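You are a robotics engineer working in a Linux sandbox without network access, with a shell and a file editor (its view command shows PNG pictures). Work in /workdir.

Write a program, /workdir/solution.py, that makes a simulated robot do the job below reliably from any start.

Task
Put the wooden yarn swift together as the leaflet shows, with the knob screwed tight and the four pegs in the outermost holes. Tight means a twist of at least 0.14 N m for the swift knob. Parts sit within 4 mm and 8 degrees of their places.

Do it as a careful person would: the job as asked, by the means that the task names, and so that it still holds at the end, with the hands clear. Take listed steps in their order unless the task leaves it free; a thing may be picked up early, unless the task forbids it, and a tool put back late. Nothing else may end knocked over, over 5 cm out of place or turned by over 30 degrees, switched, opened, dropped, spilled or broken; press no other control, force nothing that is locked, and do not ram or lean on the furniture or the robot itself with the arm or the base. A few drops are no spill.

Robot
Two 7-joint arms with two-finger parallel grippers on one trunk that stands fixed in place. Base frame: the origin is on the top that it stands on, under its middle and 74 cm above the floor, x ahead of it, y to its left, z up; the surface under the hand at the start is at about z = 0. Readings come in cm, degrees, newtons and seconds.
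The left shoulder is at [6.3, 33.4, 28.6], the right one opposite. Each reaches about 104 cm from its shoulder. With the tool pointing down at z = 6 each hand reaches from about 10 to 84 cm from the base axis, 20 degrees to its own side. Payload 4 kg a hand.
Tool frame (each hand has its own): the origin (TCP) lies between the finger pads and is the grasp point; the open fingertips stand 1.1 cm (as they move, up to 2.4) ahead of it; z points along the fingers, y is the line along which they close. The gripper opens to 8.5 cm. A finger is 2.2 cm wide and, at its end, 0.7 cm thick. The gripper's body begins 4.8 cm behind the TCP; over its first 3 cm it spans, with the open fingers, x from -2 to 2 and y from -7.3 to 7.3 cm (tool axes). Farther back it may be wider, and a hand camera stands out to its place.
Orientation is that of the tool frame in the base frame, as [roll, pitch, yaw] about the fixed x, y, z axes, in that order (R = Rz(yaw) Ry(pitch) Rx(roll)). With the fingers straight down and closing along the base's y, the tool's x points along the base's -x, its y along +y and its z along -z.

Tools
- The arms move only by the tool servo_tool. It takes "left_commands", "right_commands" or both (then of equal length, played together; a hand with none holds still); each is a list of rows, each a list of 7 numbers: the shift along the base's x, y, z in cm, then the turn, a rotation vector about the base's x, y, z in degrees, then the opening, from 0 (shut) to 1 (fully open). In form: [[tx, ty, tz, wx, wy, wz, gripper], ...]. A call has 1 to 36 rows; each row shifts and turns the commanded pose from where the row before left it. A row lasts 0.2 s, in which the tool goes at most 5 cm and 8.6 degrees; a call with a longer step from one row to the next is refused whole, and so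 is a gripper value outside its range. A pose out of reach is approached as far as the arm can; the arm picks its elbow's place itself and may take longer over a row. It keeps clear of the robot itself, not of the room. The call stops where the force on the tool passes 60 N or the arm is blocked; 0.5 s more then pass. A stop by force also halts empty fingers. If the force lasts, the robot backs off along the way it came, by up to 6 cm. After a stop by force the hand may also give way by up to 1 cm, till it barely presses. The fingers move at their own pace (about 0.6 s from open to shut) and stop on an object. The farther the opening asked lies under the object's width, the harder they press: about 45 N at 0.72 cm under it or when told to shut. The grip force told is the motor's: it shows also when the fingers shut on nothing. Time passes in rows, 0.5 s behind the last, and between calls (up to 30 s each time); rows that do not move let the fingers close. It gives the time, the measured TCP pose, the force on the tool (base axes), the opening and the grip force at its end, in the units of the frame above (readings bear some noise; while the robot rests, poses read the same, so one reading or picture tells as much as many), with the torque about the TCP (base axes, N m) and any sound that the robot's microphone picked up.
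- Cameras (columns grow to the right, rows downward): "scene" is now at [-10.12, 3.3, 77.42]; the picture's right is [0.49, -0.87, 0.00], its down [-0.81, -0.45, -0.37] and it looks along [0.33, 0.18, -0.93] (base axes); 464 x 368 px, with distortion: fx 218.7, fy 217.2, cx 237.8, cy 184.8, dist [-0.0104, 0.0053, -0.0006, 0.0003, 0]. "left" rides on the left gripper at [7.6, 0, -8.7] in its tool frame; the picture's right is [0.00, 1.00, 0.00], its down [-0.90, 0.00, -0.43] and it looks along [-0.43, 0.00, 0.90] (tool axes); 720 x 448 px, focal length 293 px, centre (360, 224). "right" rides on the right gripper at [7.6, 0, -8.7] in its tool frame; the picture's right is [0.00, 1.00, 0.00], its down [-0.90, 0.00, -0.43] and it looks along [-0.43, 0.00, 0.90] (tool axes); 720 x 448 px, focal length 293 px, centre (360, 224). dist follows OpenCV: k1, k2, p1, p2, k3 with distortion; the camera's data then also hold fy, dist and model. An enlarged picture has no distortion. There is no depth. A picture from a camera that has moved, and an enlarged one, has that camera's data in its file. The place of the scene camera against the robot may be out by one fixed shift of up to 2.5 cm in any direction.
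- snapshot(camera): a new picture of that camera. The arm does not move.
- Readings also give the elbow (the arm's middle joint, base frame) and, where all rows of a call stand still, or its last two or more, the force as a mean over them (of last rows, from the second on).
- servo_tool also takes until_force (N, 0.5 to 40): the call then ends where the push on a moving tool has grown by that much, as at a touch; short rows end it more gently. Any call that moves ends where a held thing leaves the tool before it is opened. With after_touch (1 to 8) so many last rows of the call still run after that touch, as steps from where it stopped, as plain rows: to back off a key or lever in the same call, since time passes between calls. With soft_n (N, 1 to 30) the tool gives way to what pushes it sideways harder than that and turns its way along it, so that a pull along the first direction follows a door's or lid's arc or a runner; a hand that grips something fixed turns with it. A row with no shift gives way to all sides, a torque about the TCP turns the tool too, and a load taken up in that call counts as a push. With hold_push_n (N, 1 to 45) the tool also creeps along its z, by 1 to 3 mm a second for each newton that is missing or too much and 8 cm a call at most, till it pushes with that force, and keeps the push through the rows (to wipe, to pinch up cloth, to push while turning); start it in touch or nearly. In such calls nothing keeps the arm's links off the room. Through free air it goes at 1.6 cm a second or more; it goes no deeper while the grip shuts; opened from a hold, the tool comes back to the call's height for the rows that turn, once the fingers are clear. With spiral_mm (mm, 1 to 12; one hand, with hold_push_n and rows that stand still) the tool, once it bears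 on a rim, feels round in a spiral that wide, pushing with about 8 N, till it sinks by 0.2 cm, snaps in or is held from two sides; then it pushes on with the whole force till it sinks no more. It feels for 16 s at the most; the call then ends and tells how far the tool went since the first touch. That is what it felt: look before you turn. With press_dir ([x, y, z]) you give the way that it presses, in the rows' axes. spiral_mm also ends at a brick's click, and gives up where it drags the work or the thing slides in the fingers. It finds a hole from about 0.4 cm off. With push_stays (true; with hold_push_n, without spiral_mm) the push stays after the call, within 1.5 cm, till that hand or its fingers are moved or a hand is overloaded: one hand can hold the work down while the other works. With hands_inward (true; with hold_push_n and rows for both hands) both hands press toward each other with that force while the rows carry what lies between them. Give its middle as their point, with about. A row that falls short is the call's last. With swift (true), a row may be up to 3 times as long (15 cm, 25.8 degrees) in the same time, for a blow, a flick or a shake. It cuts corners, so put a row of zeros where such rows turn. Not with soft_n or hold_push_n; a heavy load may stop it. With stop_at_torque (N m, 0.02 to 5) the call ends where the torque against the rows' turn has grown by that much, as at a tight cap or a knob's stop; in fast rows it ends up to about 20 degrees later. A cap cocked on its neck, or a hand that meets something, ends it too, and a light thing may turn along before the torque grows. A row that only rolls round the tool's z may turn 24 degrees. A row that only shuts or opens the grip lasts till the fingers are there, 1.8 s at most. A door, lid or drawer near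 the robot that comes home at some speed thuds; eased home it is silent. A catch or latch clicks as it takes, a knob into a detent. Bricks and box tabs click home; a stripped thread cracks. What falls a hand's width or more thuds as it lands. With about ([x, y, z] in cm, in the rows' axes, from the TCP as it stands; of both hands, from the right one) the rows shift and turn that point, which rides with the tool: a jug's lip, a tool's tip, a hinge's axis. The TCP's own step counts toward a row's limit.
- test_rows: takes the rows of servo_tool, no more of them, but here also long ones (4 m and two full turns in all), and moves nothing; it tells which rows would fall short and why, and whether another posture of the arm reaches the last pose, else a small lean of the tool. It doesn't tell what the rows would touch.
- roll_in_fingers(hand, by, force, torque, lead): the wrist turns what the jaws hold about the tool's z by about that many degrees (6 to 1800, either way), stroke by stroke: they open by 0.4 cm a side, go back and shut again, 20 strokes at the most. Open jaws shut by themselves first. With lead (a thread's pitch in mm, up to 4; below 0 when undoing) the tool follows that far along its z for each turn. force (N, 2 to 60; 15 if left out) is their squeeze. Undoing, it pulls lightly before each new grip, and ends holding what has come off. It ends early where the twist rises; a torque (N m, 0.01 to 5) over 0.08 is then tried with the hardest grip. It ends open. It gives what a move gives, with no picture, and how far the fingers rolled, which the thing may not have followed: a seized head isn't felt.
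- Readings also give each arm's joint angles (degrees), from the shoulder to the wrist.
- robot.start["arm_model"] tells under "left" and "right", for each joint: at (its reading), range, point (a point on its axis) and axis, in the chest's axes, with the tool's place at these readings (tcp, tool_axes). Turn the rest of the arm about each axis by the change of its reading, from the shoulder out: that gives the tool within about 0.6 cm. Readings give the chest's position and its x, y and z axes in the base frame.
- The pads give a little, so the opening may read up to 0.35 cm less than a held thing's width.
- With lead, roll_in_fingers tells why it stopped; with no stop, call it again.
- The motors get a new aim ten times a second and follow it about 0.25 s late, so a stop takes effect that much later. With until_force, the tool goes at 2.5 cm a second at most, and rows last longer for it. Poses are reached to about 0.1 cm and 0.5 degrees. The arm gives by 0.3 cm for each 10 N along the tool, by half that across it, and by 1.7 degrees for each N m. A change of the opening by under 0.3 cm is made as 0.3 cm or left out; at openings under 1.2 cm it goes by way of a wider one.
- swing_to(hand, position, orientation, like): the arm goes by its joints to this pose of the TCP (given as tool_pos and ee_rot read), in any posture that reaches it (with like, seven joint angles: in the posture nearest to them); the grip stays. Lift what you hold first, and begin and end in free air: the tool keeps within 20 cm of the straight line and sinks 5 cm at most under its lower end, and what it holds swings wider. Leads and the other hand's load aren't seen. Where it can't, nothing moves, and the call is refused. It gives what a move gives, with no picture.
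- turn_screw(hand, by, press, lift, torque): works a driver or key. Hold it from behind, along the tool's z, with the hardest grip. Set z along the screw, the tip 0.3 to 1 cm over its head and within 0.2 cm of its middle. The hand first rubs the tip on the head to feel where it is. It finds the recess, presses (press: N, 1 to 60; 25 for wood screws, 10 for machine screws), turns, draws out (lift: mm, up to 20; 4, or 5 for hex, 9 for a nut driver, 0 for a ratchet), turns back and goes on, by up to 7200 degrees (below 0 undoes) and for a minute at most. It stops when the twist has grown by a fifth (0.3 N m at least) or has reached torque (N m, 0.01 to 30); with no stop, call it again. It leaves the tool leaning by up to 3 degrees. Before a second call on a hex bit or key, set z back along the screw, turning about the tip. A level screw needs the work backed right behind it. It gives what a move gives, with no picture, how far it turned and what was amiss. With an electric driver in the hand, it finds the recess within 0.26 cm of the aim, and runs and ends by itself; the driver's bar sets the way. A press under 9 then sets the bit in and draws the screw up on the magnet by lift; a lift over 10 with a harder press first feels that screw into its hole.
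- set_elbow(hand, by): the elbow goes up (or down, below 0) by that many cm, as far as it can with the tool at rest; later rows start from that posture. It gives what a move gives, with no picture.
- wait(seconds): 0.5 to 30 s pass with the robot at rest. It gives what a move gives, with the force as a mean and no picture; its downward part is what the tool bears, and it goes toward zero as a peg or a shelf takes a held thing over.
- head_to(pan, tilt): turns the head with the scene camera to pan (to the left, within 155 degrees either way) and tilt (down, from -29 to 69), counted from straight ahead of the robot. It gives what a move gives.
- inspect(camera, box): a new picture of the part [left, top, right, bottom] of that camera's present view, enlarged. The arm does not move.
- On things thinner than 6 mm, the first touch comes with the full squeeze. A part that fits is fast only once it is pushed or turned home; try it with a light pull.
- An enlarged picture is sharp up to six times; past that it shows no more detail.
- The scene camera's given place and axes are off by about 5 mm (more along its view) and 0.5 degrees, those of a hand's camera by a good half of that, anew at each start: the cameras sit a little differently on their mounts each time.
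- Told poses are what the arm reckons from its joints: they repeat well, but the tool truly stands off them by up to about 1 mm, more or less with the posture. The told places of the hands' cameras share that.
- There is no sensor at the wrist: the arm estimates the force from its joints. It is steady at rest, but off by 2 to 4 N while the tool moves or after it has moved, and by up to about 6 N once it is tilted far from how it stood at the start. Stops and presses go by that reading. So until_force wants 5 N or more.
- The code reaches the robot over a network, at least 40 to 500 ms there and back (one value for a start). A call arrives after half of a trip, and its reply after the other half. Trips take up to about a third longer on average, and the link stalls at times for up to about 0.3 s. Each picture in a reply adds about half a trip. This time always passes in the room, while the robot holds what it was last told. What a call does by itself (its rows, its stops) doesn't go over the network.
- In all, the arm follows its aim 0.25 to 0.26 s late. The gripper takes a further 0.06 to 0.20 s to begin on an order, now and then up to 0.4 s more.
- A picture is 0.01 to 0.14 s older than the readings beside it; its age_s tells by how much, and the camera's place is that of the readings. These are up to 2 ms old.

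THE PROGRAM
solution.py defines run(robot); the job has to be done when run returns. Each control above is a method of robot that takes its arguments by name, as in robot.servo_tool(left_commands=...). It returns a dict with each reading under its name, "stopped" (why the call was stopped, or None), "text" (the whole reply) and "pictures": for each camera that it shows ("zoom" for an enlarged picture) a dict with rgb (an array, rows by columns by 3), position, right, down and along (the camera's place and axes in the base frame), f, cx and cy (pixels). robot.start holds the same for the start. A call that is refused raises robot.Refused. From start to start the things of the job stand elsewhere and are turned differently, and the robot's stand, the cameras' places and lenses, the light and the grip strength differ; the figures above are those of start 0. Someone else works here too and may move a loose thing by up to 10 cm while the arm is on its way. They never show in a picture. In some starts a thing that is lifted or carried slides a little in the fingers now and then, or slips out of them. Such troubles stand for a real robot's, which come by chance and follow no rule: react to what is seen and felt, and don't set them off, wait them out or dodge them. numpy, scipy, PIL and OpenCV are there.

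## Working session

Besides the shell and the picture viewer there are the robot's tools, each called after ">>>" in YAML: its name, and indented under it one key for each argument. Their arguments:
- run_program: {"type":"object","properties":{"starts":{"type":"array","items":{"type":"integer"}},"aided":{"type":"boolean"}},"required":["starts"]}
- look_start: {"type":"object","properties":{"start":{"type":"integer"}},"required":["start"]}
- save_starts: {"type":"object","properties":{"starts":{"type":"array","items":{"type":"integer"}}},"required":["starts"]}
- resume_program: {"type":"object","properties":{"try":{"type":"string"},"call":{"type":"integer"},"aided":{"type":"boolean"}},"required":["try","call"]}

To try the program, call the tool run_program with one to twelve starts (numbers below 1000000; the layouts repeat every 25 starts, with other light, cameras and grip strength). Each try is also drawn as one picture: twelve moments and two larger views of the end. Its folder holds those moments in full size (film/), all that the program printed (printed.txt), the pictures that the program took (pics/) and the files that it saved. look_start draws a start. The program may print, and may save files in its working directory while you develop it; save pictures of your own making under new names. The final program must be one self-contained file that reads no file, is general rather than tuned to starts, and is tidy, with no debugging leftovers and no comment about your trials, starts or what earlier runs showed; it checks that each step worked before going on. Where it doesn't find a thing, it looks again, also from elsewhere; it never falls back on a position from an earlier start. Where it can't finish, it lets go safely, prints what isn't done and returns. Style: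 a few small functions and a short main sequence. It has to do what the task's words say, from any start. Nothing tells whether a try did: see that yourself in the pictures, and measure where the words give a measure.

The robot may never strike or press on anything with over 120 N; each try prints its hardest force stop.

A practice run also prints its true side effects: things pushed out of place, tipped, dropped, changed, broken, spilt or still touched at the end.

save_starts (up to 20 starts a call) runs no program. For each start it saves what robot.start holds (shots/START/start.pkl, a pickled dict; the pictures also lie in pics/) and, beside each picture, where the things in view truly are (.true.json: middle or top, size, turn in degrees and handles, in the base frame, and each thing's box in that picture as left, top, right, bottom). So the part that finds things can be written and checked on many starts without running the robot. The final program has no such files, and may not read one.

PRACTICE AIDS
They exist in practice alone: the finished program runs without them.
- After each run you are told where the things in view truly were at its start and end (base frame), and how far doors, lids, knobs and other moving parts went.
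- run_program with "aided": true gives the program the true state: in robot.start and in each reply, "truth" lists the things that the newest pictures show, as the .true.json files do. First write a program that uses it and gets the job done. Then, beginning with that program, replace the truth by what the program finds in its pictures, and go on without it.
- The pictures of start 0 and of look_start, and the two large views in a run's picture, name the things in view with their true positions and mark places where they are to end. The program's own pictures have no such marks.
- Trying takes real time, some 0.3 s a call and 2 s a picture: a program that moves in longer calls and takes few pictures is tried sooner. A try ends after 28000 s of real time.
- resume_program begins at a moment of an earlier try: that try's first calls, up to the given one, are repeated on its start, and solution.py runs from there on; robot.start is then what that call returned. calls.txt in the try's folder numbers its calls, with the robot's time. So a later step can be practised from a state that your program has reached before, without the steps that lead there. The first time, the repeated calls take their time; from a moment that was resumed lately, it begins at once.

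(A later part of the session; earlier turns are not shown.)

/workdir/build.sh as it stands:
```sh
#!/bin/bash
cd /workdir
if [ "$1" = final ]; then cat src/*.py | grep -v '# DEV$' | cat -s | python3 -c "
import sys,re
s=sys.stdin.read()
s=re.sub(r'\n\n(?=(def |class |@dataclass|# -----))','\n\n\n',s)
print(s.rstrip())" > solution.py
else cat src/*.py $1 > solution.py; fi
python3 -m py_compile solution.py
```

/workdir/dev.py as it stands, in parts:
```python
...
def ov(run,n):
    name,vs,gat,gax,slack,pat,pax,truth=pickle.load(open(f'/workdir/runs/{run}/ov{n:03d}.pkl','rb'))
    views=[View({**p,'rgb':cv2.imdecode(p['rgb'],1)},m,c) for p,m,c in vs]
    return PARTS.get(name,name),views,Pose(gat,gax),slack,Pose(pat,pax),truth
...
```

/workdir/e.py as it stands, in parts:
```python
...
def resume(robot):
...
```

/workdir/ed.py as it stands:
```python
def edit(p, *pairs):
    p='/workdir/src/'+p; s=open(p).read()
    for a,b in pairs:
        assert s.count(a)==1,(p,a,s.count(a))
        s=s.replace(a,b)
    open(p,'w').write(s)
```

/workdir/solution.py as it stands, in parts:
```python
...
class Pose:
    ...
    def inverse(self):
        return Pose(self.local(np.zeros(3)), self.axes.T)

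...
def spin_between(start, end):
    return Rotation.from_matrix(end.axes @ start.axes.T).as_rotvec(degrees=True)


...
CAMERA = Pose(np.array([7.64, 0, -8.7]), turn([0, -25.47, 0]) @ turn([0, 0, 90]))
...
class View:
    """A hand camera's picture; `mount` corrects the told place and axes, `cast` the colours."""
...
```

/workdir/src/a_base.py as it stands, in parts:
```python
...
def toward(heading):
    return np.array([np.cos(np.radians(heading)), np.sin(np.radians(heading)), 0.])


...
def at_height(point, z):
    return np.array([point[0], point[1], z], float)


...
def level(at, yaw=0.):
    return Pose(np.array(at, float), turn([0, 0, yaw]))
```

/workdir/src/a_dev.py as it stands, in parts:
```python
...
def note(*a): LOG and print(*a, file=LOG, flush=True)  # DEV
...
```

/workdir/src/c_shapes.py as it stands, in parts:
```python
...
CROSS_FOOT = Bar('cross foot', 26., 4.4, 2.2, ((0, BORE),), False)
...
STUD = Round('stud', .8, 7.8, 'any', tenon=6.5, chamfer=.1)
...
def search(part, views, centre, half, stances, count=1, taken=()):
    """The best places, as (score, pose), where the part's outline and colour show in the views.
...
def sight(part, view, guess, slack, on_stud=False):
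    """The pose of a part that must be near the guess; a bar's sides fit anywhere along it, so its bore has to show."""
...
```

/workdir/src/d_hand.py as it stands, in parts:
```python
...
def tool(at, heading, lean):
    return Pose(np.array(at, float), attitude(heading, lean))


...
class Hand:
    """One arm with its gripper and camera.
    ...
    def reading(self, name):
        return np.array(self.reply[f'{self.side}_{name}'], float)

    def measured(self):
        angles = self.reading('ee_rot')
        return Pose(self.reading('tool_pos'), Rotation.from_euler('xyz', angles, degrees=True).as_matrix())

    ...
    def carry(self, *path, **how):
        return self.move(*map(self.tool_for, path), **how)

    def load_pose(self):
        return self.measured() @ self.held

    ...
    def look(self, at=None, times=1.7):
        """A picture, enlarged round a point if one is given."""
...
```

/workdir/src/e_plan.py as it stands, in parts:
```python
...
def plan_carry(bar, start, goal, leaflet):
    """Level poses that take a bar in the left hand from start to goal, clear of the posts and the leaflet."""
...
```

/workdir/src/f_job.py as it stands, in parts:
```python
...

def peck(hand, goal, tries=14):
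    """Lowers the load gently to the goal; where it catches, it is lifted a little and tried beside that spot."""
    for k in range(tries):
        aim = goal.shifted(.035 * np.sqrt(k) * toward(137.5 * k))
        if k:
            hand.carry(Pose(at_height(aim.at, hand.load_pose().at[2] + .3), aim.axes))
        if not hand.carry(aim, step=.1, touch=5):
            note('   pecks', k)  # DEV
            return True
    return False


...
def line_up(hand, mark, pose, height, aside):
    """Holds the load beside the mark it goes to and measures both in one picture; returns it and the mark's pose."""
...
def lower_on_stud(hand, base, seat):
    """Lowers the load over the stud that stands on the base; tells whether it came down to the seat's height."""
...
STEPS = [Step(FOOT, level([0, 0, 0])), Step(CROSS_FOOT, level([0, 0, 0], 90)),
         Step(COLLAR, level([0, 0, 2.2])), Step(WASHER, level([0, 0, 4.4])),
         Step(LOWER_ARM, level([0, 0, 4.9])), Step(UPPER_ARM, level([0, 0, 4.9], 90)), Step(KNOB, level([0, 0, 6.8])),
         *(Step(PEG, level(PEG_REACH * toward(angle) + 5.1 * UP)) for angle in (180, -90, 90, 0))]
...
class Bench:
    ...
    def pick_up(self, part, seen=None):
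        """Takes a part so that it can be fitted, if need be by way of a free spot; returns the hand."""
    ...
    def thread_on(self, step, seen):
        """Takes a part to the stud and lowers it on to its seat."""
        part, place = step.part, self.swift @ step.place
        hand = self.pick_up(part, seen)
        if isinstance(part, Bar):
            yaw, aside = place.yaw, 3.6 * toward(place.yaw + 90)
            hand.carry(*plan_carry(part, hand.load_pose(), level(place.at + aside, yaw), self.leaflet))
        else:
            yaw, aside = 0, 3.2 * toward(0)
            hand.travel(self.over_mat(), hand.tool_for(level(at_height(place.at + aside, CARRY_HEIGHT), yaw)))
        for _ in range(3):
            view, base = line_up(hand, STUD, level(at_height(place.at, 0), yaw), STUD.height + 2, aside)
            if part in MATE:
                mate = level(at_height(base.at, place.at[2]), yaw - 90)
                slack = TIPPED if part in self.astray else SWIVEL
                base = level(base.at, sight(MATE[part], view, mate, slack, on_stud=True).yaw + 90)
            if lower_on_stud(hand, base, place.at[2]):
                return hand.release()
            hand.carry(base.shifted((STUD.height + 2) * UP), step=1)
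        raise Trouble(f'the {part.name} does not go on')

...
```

```bash
cd /workdir; sed -n 44,70p runs/054_start519/calls.txt | awk '{printf "%s:%s:%s ", $1,$2,substr($4,1,4)}'; cat > exp.py <<'P'

def run(robot):
    bench = resume(robot)
    bench.done = STEPS[:1]; bench.swift = bench.site
    hand = bench.pick_up(CROSS_FOOT)
    place = bench.swift @ STEPS[1].place; aside = 3.6 * toward(90)
    hand.carry(*plan_carry(CROSS_FOOT, hand.load_pose(), level(place.at + aside, 0), bench.leaflet))
    view, base = line_up(hand, STUD, level(at_height(place.at, 0), 0), STUD.height + 2, aside)
    note('BASE', base.at, hand.held.at)
    plain = Hand.move
    def move(self, *path, **how):
        r = plain(self, *path, **how)
        if how.get('touch'):
            note('PECK aim', 10 * ((path[-1] @ self.held).at - base.at)[:2], 'got', 10 * (self.load_pose().at - base.at)[:2], 'z %.2f' % self.load_pose().at[2], 'F', self.reading('wrist_force'), (self.reply['stopped'] or '')[:18])
        return r
    Hand.move = move
    note('OK', lower_on_stud(hand, base, 0))
    for _ in range(2):
        hand.look(); note([(t['name'], t['centre'], t['yaw'], t['tilt']) for t in TRUTH if 'foot' in t['name']], hand.load_pose().at)
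P
(echo "STATE = {'fitted': [], 'left': [-0.16,.6,.17,-.09,.22,.02], 'right': [.07,.1,-.49,-.05,-.08,-.12], 'leaflet': ([44.2,16.3,0], -9.)}"; cat resume.py exp.py) > e.py; ./build.sh e.py
```

```text
44:82.2:serv 45:82.5:snap 46:82.8:test 47:86.3:serv 48:87.3:swin 49:88.1:test 50:89.8:serv 51:90.1:snap 52:91.6:serv 53:91.8:snap 54:98.9:test 55:101.4:serv 56:101.6:snap 57:103.1:serv 58:105.9:serv 59:107.8:serv 60:113.6:serv 61:114.5:serv 62:114.8:insp 63:116.1:serv 64:116.3:insp 65:118.4:serv 66:119.6:serv 67:121.8:serv 68:122.7:serv 69:124.7:serv 70:125.6:serv 
```

>>> resume_program:
  try: "054_start519"
  call: 48
  aided: true

```text
start 519: the program ran to its end; ended at 162 s after 50 calls; force stops 0; side effects: swift cross is still touched; picture: runs/055_start519/film.png
truly, at the start (base frame, cm): swift foot middle [16.8, 17.9, 3.9], turned -92.0 degrees; cross foot middle [19.1, 43.5, 1.9], turned 0.0 degrees; swift arm middle [19.1, 50.5, 1.7], turned 0.0 degrees; swift arm middle [19.1, 57.1, 1.7], turned 0.0 degrees; wooden collar middle [5.1, -14.4, 3.2], turned -79.0 degrees; nylon washer middle [7.6, -22.1, 3.2], turned -79.0 degrees; yarn peg middle [17.4, -12.1, 5.6], turned -79.0 degrees; yarn peg middle [22.8, -11.1, 5.6], turned -79.0 degrees; yarn peg middle [18.9, -20.0, 5.6], turned -79.0 degrees; yarn peg middle [24.3, -19.0, 5.6], turned -79.0 degrees; swift knob middle [11.6, -13.7, 3.0], turned -79.0 degrees; yarn swift leaflet middle [53.6, 14.8, 13.3], turned -99.0 degrees; peg rack board middle [14.2, -16.8, 1.5], turned -79.0 degrees; yellow t-shirt middle [52.1, -42.2, -0.1], its own corners (two of the hem, then the upper outer ends) [[28.9, -25.9, 0.2], [28.9, -59.2, 0.2], [63.3, -60.4, -8.7], [63.6,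 -17.3, 0.3]], the middle of its top edge [72.4, -42.5, 0.2], 100% lying open
truly, at the end (base frame, cm): swift foot middle [18.0, 15.6, 3.9], turned -90.0 degrees; cross foot middle [17.9, 15.5, 6.8], turned 0.0 degrees; swift arm middle [19.1, 50.5, 1.7], turned 0.0 degrees; swift arm middle [19.1, 57.1, 1.7], turned 0.0 degrees; wooden collar middle [5.1, -14.4, 3.2], turned -79.0 degrees; nylon washer middle [7.6, -22.1, 3.2], turned -79.0 degrees; yarn peg middle [17.4, -12.1, 5.6], turned -79.0 degrees; yarn peg middle [22.8, -11.1, 5.6], turned -79.0 degrees; yarn peg middle [18.9, -20.0, 5.6], turned -79.0 degrees; yarn peg middle [24.3, -19.0, 5.6], turned -79.0 degrees; swift knob middle [11.6, -13.7, 3.0], turned -79.0 degrees; peg rack board middle [14.2, -16.8, 1.5], turned -79.0 degrees; yarn swift leaflet middle [53.6, 14.8, 13.3], turned -99.0 degrees; long parts board middle [19.1, 50.1, 0.4], turned -90.0 degrees; yellow t-shirt middle [52.1, -42.2, -0.1], its own corners (two of the hem, then the upper outer ends) [[28.9, -25.9, 0.2], [28.9, -59.2, 0.2], [63.3, -60.4, -8.7], [63.6, -17.3, 0.3]], the middle of its top edge [72.4, -42.5, 0.2], 100% lying open
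```

```bash
cd /workdir; cp final_v1.py solution.py; sed -n '/grip cross/,$p' runs/055_start519/log.txt | grep -vE "ov0|confirmed|spare" | sed -E 's/ q \[[^]]*\]//; s/stopped in row ([0-9]+) \(left hand\).*/row \1/' | awk '/PECK/{n++} n<3||!/ servo /' | cut -c1-170
```

```text
   grip cross foot heading -0 lean 22 fitting_grips 0.5
      . l servo 103.8 [23.9  43.29  8.15] F [ 1.4  0.2 -1.7] w 6.24 
   refind cross foot [18.96 43.46  0.79] yaw 0.0 tilt 0.0 0.9 [-0.07  0.04 -0.01] | true [19.1, 43.5, 1.9] yaw 0.0 tilt 180 z [0.8, 3.0]
      . l servo 105.4 [23.92 43.49  7.64] F [ 1.5  0.  -1. ] w 6.24 
      . l servo 108.1 [23.86 43.47  3.7 ] F [ 1.5  0.8 -1.8] w 6.24 
      . l servo 110.0 [23.86 43.47  3.72] F [ 1.8  0.6 -1.6] w 4.4 
      . l servo 115.8 [22.87 19.09 14.95] F [ 3.  -0.4 -2.7] w 4.4 
      . l servo 116.8 [22.93 19.07 12.75] F [ 1.6 -1.1 -1. ] w 4.4 
   refind cross foot [18.06 19.12  9.69] yaw -0.2 tilt 0.7 0.94 [ 0.35  0.01 -0.1 ] | true [18.1, 19.1, 10.9] yaw 0.0 tilt 180 z [9.8, 12.0]
      . l servo 118.4 [22.53 19.11 12.86] F [ 3.2 -0.3 -3.3] w 4.4 
   refind cross foot [17.72 19.15  9.78] yaw -0.2 tilt 0.4 0.95 [ 0.01 -0.    0.02] | true [17.7, 19.1, 11.0] yaw 0.0 tilt 179 z [9.7, 12.2]
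   refind stud [17.97 15.54  0.  ] yaw -0.0 tilt 0.0 0.91 [-0.03  0.04  0.  ] 
BASE [17.97 15.54  0.  ] [3.09 0.01 4.47]
      . l servo 120.6 [22.47 15.54 12.27] F [ 1.7 -0.3 -3.7] w 4.4 
      . l servo 121.7 [22.45 15.53 10.13] F [ 2.4 -0.6 -2. ] w 4.4 
      . l servo 123.9 [22.53 15.54  9.59] F [ 3.2 -1.7 -0.1] w 4.4 row 7
PECK aim [0. 0.] got [0.29 0.28] z 6.58 F [ 3.2 -1.7 -0.1] stopped in row 7 (
      . l servo 124.9 [22.47 15.56  9.91] F [ 2.  -2.5 -4.5] w 4.4 
      . l servo 126.8 [22.51 15.56  9.59] F [ 3.1 -1.2 -2.2] w 4.4 row 6
PECK aim [-0.26  0.24] got [0.14 0.08] z 6.58 F [ 3.1 -1.2 -2.2] stopped in row 6 (
      . l servo 127.8 [22.51 15.46  9.97] F [ 2.9 -0.8 -5.1] w 4.4 
      . l servo 129.5 [22.56 15.45  9.61] F [ 2.7 -0.1 -1.7] w 4.4 row 5
PECK aim [ 0.04 -0.49] got [ 0.8 -0.7] z 6.57 F [ 2.7 -0.1 -1.7] stopped in row 5 (
PECK aim [0.37 0.48] got [0.95 0.32] z 6.58 F [ 3.2  0.3 -3.2] stopped in row 6 (
PECK aim [-0.69 -0.12] got [-0.1 -0. ] z 6.56 F [ 2.6 -0.2  0. ] stopped in row 5 (
PECK aim [ 0.66 -0.42] got [ 1.15 -0.3 ] z 6.56 F [ 2.8 -0.8  0.7] stopped in row 5 (
PECK aim [-0.22  0.83] got [-0.46  0.32] z 6.56 F [ 2.6 -0.6 -0.5] stopped in row 5 (
PECK aim [-0.43 -0.82] got [ 0.04 -0.78] z 6.56 F [ 1.7  0.3 -4. ] stopped in row 5 (
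PECK aim [0.93 0.34] got [1.5  0.24] z 6.53 F [ 0.8  0.3 -3.6] stopped in row 6 (
PECK aim [-0.97  0.4 ] got [-0.8   0.32] z 6.58 F [ 2.   0.2 -1.2] stopped in row 5 (
PECK aim [ 0.47 -1.  ] got [ 0.7  -1.16] z 6.58 F [ 1.5 -1.  -3. ] stopped in row 5 (
PECK aim [0.35 1.11] got [0.2  0.92] z 6.56 F [ 0.9 -0.6 -2.2] stopped in row 6 (
PECK aim [-1.05 -0.61] got [-0.8  -0.88] z 6.56 F [ 2.   0.  -1.9] stopped in row 5 (
PECK aim [ 1.23 -0.27] got [1.8  0.02] z 5.56 F [ 2.1 -0.8  1.6] stopped in row 15 
   left 5.56
OK False
[('swift foot', [18.0, 15.6, 3.9], -90.0, 0), ('cross foot', [17.9, 15.5, 6.8], 0.0, 180)] [18.15 15.54  5.56]
[('swift foot', [18.0, 15.6, 3.9], -90.0, 0), ('cross foot', [17.9, 15.5, 6.8], 0.0, 180)] [18.15 15.54  5.56]
```

>>> save_starts:
  starts: [519,19,521,523,602,516,13,18]

```text
shots/519: start.pkl, pics/000_scene.true.json, pics/000_right.true.json, pics/000_left.true.json
shots/19: start.pkl, pics/000_scene.true.json, pics/000_right.true.json, pics/000_left.true.json
shots/521: start.pkl, pics/000_scene.true.json, pics/000_right.true.json, pics/000_left.true.json
shots/523: start.pkl, pics/000_scene.true.json, pics/000_right.true.json, pics/000_left.true.json
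shots/602: start.pkl, pics/000_scene.true.json, pics/000_right.true.json, pics/000_left.true.json
shots/516: start.pkl, pics/000_scene.true.json, pics/000_right.true.json, pics/000_left.true.json
shots/13: start.pkl, pics/000_scene.true.json, pics/000_right.true.json, pics/000_left.true.json
shots/18: start.pkl, pics/000_scene.true.json, pics/000_right.true.json, pics/000_left.true.json
```

```bash
cd /workdir; cmp final_v1.py solution.py && echo "solution.py = final_v1"; cat > t18.py <<'P'
from dev import *
for f in sorted(glob.glob('shots/*/start.pkl'),key=lambda f:int(f.split('/')[1])):
    s=pickle.load(open(f,'rb')); out=f.split('/')[1].rjust(4)
    for side in 'left','right':
        tool_=Pose(np.array(s[side+'_tool_pos']),Rotation.from_euler('xyz',s[side+'_ee_rot'],degrees=True).as_matrix())
        p=s['pictures'][side]; v=View(p,np.zeros(6),np.zeros(3)); m=tool_.inverse()@v.told
        out+=f"  {side} {m.at-CAMERA.at} {spin_between(CAMERA,m)} f {p['f']:.0f} {p['cx']:.0f} {p['cy']:.0f}"
    print(out)
P
python3 t18.py
```

```text
solution.py = final_v1
   0  left [-0.05  0.01 -0.02] [-0.03 -0.05  0.04] f 293 360 224  right [-0.01 -0.06  0.02] [0.03 0.01 0.05] f 293 360 224
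   1  left [ 0.04 -0.06 -0.02] [-0.04 -0.01 -0.04] f 293 360 224  right [0.07 0.01 0.02] [-0.02  0.02  0.  ] f 293 360 224
   2  left [ 0.   -0.02  0.01] [ 0.03  0.01 -0.1 ] f 293 360 224  right [0.04 0.   0.02] [-0.01  0.06 -0.06] f 293 360 224
   3  left [-0.04 -0.04 -0.03] [-0.03 -0.03  0.06] f 293 360 224  right [0.08 0.   0.03] [-0.03 -0.04  0.06] f 293 360 224
   4  left [-0.01 -0.07 -0.04] [-0.03 -0.01  0.04] f 293 360 224  right [ 0.09 -0.    0.04] [-0.   -0.01  0.01] f 293 360 224
   5  left [ 0.02 -0.05 -0.03] [0.05 0.08 0.07] f 293 360 224  right [0.04 0.04 0.04] [0.05 0.03 0.01] f 293 360 224
   6  left [ 0.01  0.06 -0.05] [-0.03  0.11 -0.01] f 293 360 224  right [-0.06  0.02  0.03] [-0.01  0.05 -0.02] f 293 360 224
   7  left [-0.08  0.05 -0.05] [-0.07 -0.05 -0.01] f 293 360 224  right [-0.07 -0.07  0.05] [-0.05 -0.08 -0.05] f 293 360 224
   8  left [-0.01 -0.05  0.01] [ 0.07 -0.   -0.02] f 293 360 224  right [0.06 0.01 0.03] [0.1  0.01 0.01] f 293 360 224
   9  left [-0.05  0.03 -0.04] [-0.06  0.02  0.02] f 293 360 224  right [-0.01 -0.07  0.03] [-0.04  0.05 -0.03] f 293 360 224
  10  left [-0.04  0.   -0.03] [-0.03 -0.03  0.04] f 293 360 224  right [ 0.   -0.08  0.03] [-0.   -0.02  0.08] f 293 360 224
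  11  left [-0.03 -0.06 -0.06] [-0.06 -0.09  0.1 ] f 293 360 224  right [ 0.09 -0.05  0.04] [-0.06 -0.11 -0.01] f 293 360 224
  12  left [ 0.07  0.01 -0.04] [-0.03 -0.01  0.1 ] f 293 360 224  right [-0.06  0.1   0.04] [-0.02  0.05  0.01] f 293 360 224
  13  left [ 0.03  0.03 -0.05] [-0.07  0.08 -0.02] f 293 360 224  right [-0.09  0.07  0.03] [-0.12  0.09  0.02] f 293 360 224
  18  left [ 0.06 -0.02 -0.02] [-0.07  0.04 -0.06] f 293 360 224  right [-0.01  0.07  0.03] [-0.04  0.07 -0.03] f 293 360 224
  19  left [ 0.03 -0.07 -0.03] [0.02 0.08 0.1 ] f 293 360 224  right [0.07 0.05 0.03] [0.02 0.12 0.09] f 293 360 224
 516  left [ 0.02  0.   -0.02] [-0.04  0.12 -0.07] f 293 360 224  right [-0.02  0.07  0.04] [-0.05  0.07 -0.08] f 293 360 224
 519  left [0.26 0.03 0.08] [0.07 0.   0.12] f 293 360 224  right [-0.05  0.01  0.05] [ 0.08 -0.07  0.08] f 293 360 224
 521  left [-0.06 -0.04 -0.03] [0.01 0.02 0.09] f 293 360 224  right [ 0.06 -0.03  0.02] [-0.03  0.03 -0.03] f 293 360 224
 523  left [-0.06  0.02 -0.02] [-0.09 -0.03  0.08] f 293 360 224  right [-0.02 -0.06  0.05] [-0.12 -0.05  0.09] f 293 360 224
 602  left [-0.02 -0.06 -0.02] [-0.03 -0.07  0.09] f 293 360 224  right [ 0.07 -0.07  0.04] [-0.01 -0.03  0.1 ] f 293 360 224
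```

```bash
cd /workdir; cat > t19.py <<'P'
from dev import *
import re
for run in ['055_start519','045_start300','045_start301','045_start302','045_start305']:
    L=open(f'runs/{run}/log.txt').read().split('\n'); last=None; res={'l':[],'r':[]}
    for i,l in enumerate(L):
        m=re.match(r'      \. (\w) \w+ \S+ \[([^\]]*)\]',l)
        if m: last=(m[1],np.array(m[2].split(),float),i)
        m=re.search(r'\(ov(\d+)\)',l)
        if m and last and i-last[2]==2:
            part,views,*_=ov(run,int(m[1]))
            if len(views)==1: res[last[0]].append((views[0].tool.at-last[1])@views[0].tool.axes)
    for k,v in res.items():
        if v: print(run,k,len(v),'tool-frame offset mm: mean',10*np.mean(v,0),'sd',10*np.std(v,0))
P
python3 t19.py; grep -n "\.tool\b\|CAMERA" src/*.py | cut -c1-170; python3 -c "
import pickle; s=pickle.load(open('/workdir/shots/519/start.pkl','rb')); print(s['text'][:100]); print(list(s['pictures']['left']))"; grep -h "pecks" runs/045_*/log.txt | sort | uniq -c | sort -k3n | awk '{printf "%s:%s ",$3,$1}'
```

```text
055_start519 l 3 tool-frame offset mm: mean [2.91 0.32 1.31] sd [0.08 0.12 0.24]
045_start300 l 6 tool-frame offset mm: mean [ 0.77  0.04 -0.17] sd [0.23 0.22 0.18]
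045_start300 r 16 tool-frame offset mm: mean [-0.62  0.31  0.24] sd [0.26 0.3  0.24]
045_start301 l 6 tool-frame offset mm: mean [-0.12  0.3  -0.64] sd [0.41 0.21 0.39]
045_start301 r 16 tool-frame offset mm: mean [-0.22 -0.56  0.1 ] sd [0.32 0.3  0.28]
045_start302 l 6 tool-frame offset mm: mean [ 0.58  0.57 -0.63] sd [0.22 0.29 0.19]
045_start302 r 16 tool-frame offset mm: mean [-0.95 -0.15 -0.28] sd [0.31 0.45 0.38]
045_start305 l 6 tool-frame offset mm: mean [ 0.25  0.47 -0.16] sd [0.22 0.28 0.16]
045_start305 r 17 tool-frame offset mm: mean [-0.46 -0.29  0.12] sd [0.33 0.42 0.32]
src/b_view.py:4:CAMERA = Pose(np.array([7.64, 0, -8.7]), turn([0, -25.47, 0]) @ turn([0, 0, 90]))
src/b_view.py:19:        self.tool = self.told @ CAMERA.inverse()
src/d_hand.py:163:            ray, half = (self.pose @ CAMERA).local(at), np.array([360, 224]) / times
src/e_plan.py:54:    camera = np.linalg.norm(points - pose.place(CAMERA.at), axis=1) - 4
src/f_job.py:89:        hand.held = view.tool.inverse() @ sight(hand.load, view, view.tool @ hand.held, slack)
clock: 0.0
left_tool_pos: [45.97, 35.86, 35.91]
left_ee_rot: [180.0, 0.1, 180.0]
left_wrist_force: [
['position', 'right', 'down', 'along', 'f', 'cx', 'cy', 'age_s', 'rgb']
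0:29 1:11 2:9 3:2 4:6 5:1 6:1 7:1 
```

```bash
cd /workdir; rm -rf src_v1; cp -r src src_v1; python3 - <<'P'
from ed import edit
edit('f_job.py',
("hand.held = view.tool.inverse() @ sight(hand.load, view, view.tool @ hand.held, slack)",
 "hand.held = hand.measured().inverse() @ sight(hand.load, view, hand.load_pose(), slack)"),
("def peck(hand, goal, tries=14):","def peck(hand, goal, tries=30):"),
("""        for _ in range(3):
            view, base = line_up(""","""        for _ in range(2):
            view, base = line_up("""))
edit('b_view.py',("        self.tool = self.told @ CAMERA.inverse()\n","        self.tool = self.told @ CAMERA.inverse()  # DEV\n"))
P
(echo "STATE = {'fitted': [], 'left': [-0.16,.6,.17,-.09,.22,.02], 'right': [.07,.1,-.49,-.05,-.08,-.12], 'leaflet': ([44.2,16.3,0], -9.)}"; cat resume.py exp.py) > e.py; ./build.sh e.py
```

```text
(no output)
```

>>> resume_program:
  try: "054_start519"
  call: 48
  aided: true

```text
start 519: the program ran to its end; ended at 138 s after 28 calls; force stops 0; side effects: swift cross is still touched; picture: runs/057_start519/film.png
truly, at the start (base frame, cm): swift foot middle [16.8, 17.9, 3.9], turned -92.0 degrees; cross foot middle [19.1, 43.5, 1.9], turned 0.0 degrees; swift arm middle [19.1, 50.5, 1.7], turned 0.0 degrees; swift arm middle [19.1, 57.1, 1.7], turned 0.0 degrees; wooden collar middle [5.1, -14.4, 3.2], turned -79.0 degrees; nylon washer middle [7.6, -22.1, 3.2], turned -79.0 degrees; yarn peg middle [17.4, -12.1, 5.6], turned -79.0 degrees; yarn peg middle [22.8, -11.1, 5.6], turned -79.0 degrees; yarn peg middle [18.9, -20.0, 5.6], turned -79.0 degrees; yarn peg middle [24.3, -19.0, 5.6], turned -79.0 degrees; swift knob middle [11.6, -13.7, 3.0], turned -79.0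 degrees; yarn swift leaflet middle [53.6, 14.8, 13.3], turned -99.0 degrees; peg rack board middle [14.2, -16.8, 1.5], turned -79.0 degrees; yellow t-shirt middle [52.1, -42.2, -0.1], its own corners (two of the hem, then the upper outer ends) [[28.9, -25.9, 0.2], [28.9, -59.2, 0.2], [63.3, -60.4, -8.7], [63.6, -17.3, 0.3]], the middle of its top edge [72.4, -42.5, 0.2], 100% lying open
truly, at the end (base frame, cm): swift foot middle [18.1, 15.5, 3.9], turned -90.0 degrees; cross foot middle [18.0, 15.5, 1.2], turned 0.0 degrees; swift arm middle [19.1, 50.5, 1.7], turned 0.0 degrees; swift arm middle [19.1, 57.1, 1.7], turned 0.0 degrees; wooden collar middle [5.1, -14.4, 3.2], turned -79.0 degrees; nylon washer middle [7.6, -22.1, 3.2], turned -79.0 degrees; yarn peg middle [17.4, -12.1, 5.6], turned -79.0 degrees; yarn peg middle [22.8, -11.1, 5.6], turned -79.0 degrees; yarn peg middle [18.9, -20.0, 5.6], turned -79.0 degrees; yarn peg middle [24.3, -19.0, 5.6], turned -79.0 degrees; swift knob middle [11.6, -13.7, 3.0], turned -79.0 degrees; peg rack board middle [14.2, -16.8, 1.5], turned -79.0 degrees; yarn swift leaflet middle [53.6, 14.8, 13.3], turned -99.0 degrees; long parts board middle [19.1, 50.1, 0.4], turned -90.0 degrees; yellow t-shirt middle [52.1, -42.2, -0.1], its own corners (two of the hem, then the upper outer ends) [[28.9, -25.9, 0.2], [28.9, -59.2, 0.2], [63.3, -60.4, -8.7], [63.6, -17.3, 0.3]], the middle of its top edge [72.4, -42.5, 0.2], 100% lying open
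```

```bash
cd /workdir; ./build.sh final; diff final_v1.py solution.py; r=$(ls -d runs/*_start519 | tail -1); sed -n '/BASE/,$p' $r/log.txt | grep -vE "ov0|confirmed|spare| servo " | cut -c1-150
```

```text
103d102
<         self.tool = self.told @ CAMERA.inverse()
840c839
< def peck(hand, goal, tries=14):
---
> def peck(hand, goal, tries=30):
866c865
<         hand.held = view.tool.inverse() @ sight(hand.load, view, view.tool @ hand.held, slack)
---
>         hand.held = hand.measured().inverse() @ sight(hand.load, view, hand.load_pose(), slack)
1130c1129
<         for _ in range(3):
---
>         for _ in range(2):
BASE [17.97 15.57  0.  ] [3.41 0.02 4.52]
PECK aim [0. 0.] got [0.8  0.29] z 5.62 F [ 2.2 -1.9 -1.5] stopped in row 17 
PECK aim [-0.26  0.24] got [0.35 0.76] z 5.60 F [ 2.7 -1.  -4.1] stopped in row 5 (
PECK aim [ 0.04 -0.49] got [ 0.1 -0. ] z 5.12 F [ 2.4 -0.6 -3.5] 
   pecks 2
PECK aim [0. 0.] got [ 0.6 -0. ] z 2.62 F [ 3.8  0.8 -2.6] 
PECK aim [0. 0.] got [ 0.15 -0.82] z -0.02 F [ 3.   0.3 -1.7] 
   left -0.02
OK True
[('swift foot', [18.1, 15.5, 3.9], -90.0, 0), ('cross foot', [18.0, 15.5, 1.2], 0.0, 180)] [17.99 15.49 -0.02]
[('swift foot', [18.1, 15.5, 3.9], -90.0, 0), ('cross foot', [18.0, 15.5, 1.2], 0.0, 180)] [17.99 15.49 -0.02]
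```

```bash
cd /workdir; ls; ./build.sh final; wc -l solution.py; python -m py_compile solution.py && echo ok; diff final_v1.py solution.py
```

```text
__pycache__
build.sh
cut.sh
dev.py
dig.sh
e.py
ed.py
exp.py
final_v1.py
kin.py
lg.sh
lib0.py
mem.py
mkres.py
mont.py
pics
reg.py
reg2.py
res.sh
resume.py
runs
shots
sm.sh
solution.py
src
src_old1
src_old2
src_old3
src_old4
src_old5
src_old6
src_v1
start0
stress.py
t1.py
t10.py
t11.py
t12.py
t13.py
t14.py
t15.py
t16.py
t17.py
t18.py
t19.py
t2.py
t3.py
t4.py
t5.py
t6.py
t7.py
t8.py
t9.py
tl.sh
1327 solution.py
ok
103d102
<         self.tool = self.told @ CAMERA.inverse()
840c839
< def peck(hand, goal, tries=14):
---
> def peck(hand, goal, tries=30):
866c865
<         hand.held = view.tool.inverse() @ sight(hand.load, view, view.tool @ hand.held, slack)
---
>         hand.held = hand.measured().inverse() @ sight(hand.load, view, hand.load_pose(), slack)
1130c1129
<         for _ in range(3):
---
>         for _ in range(2):
```

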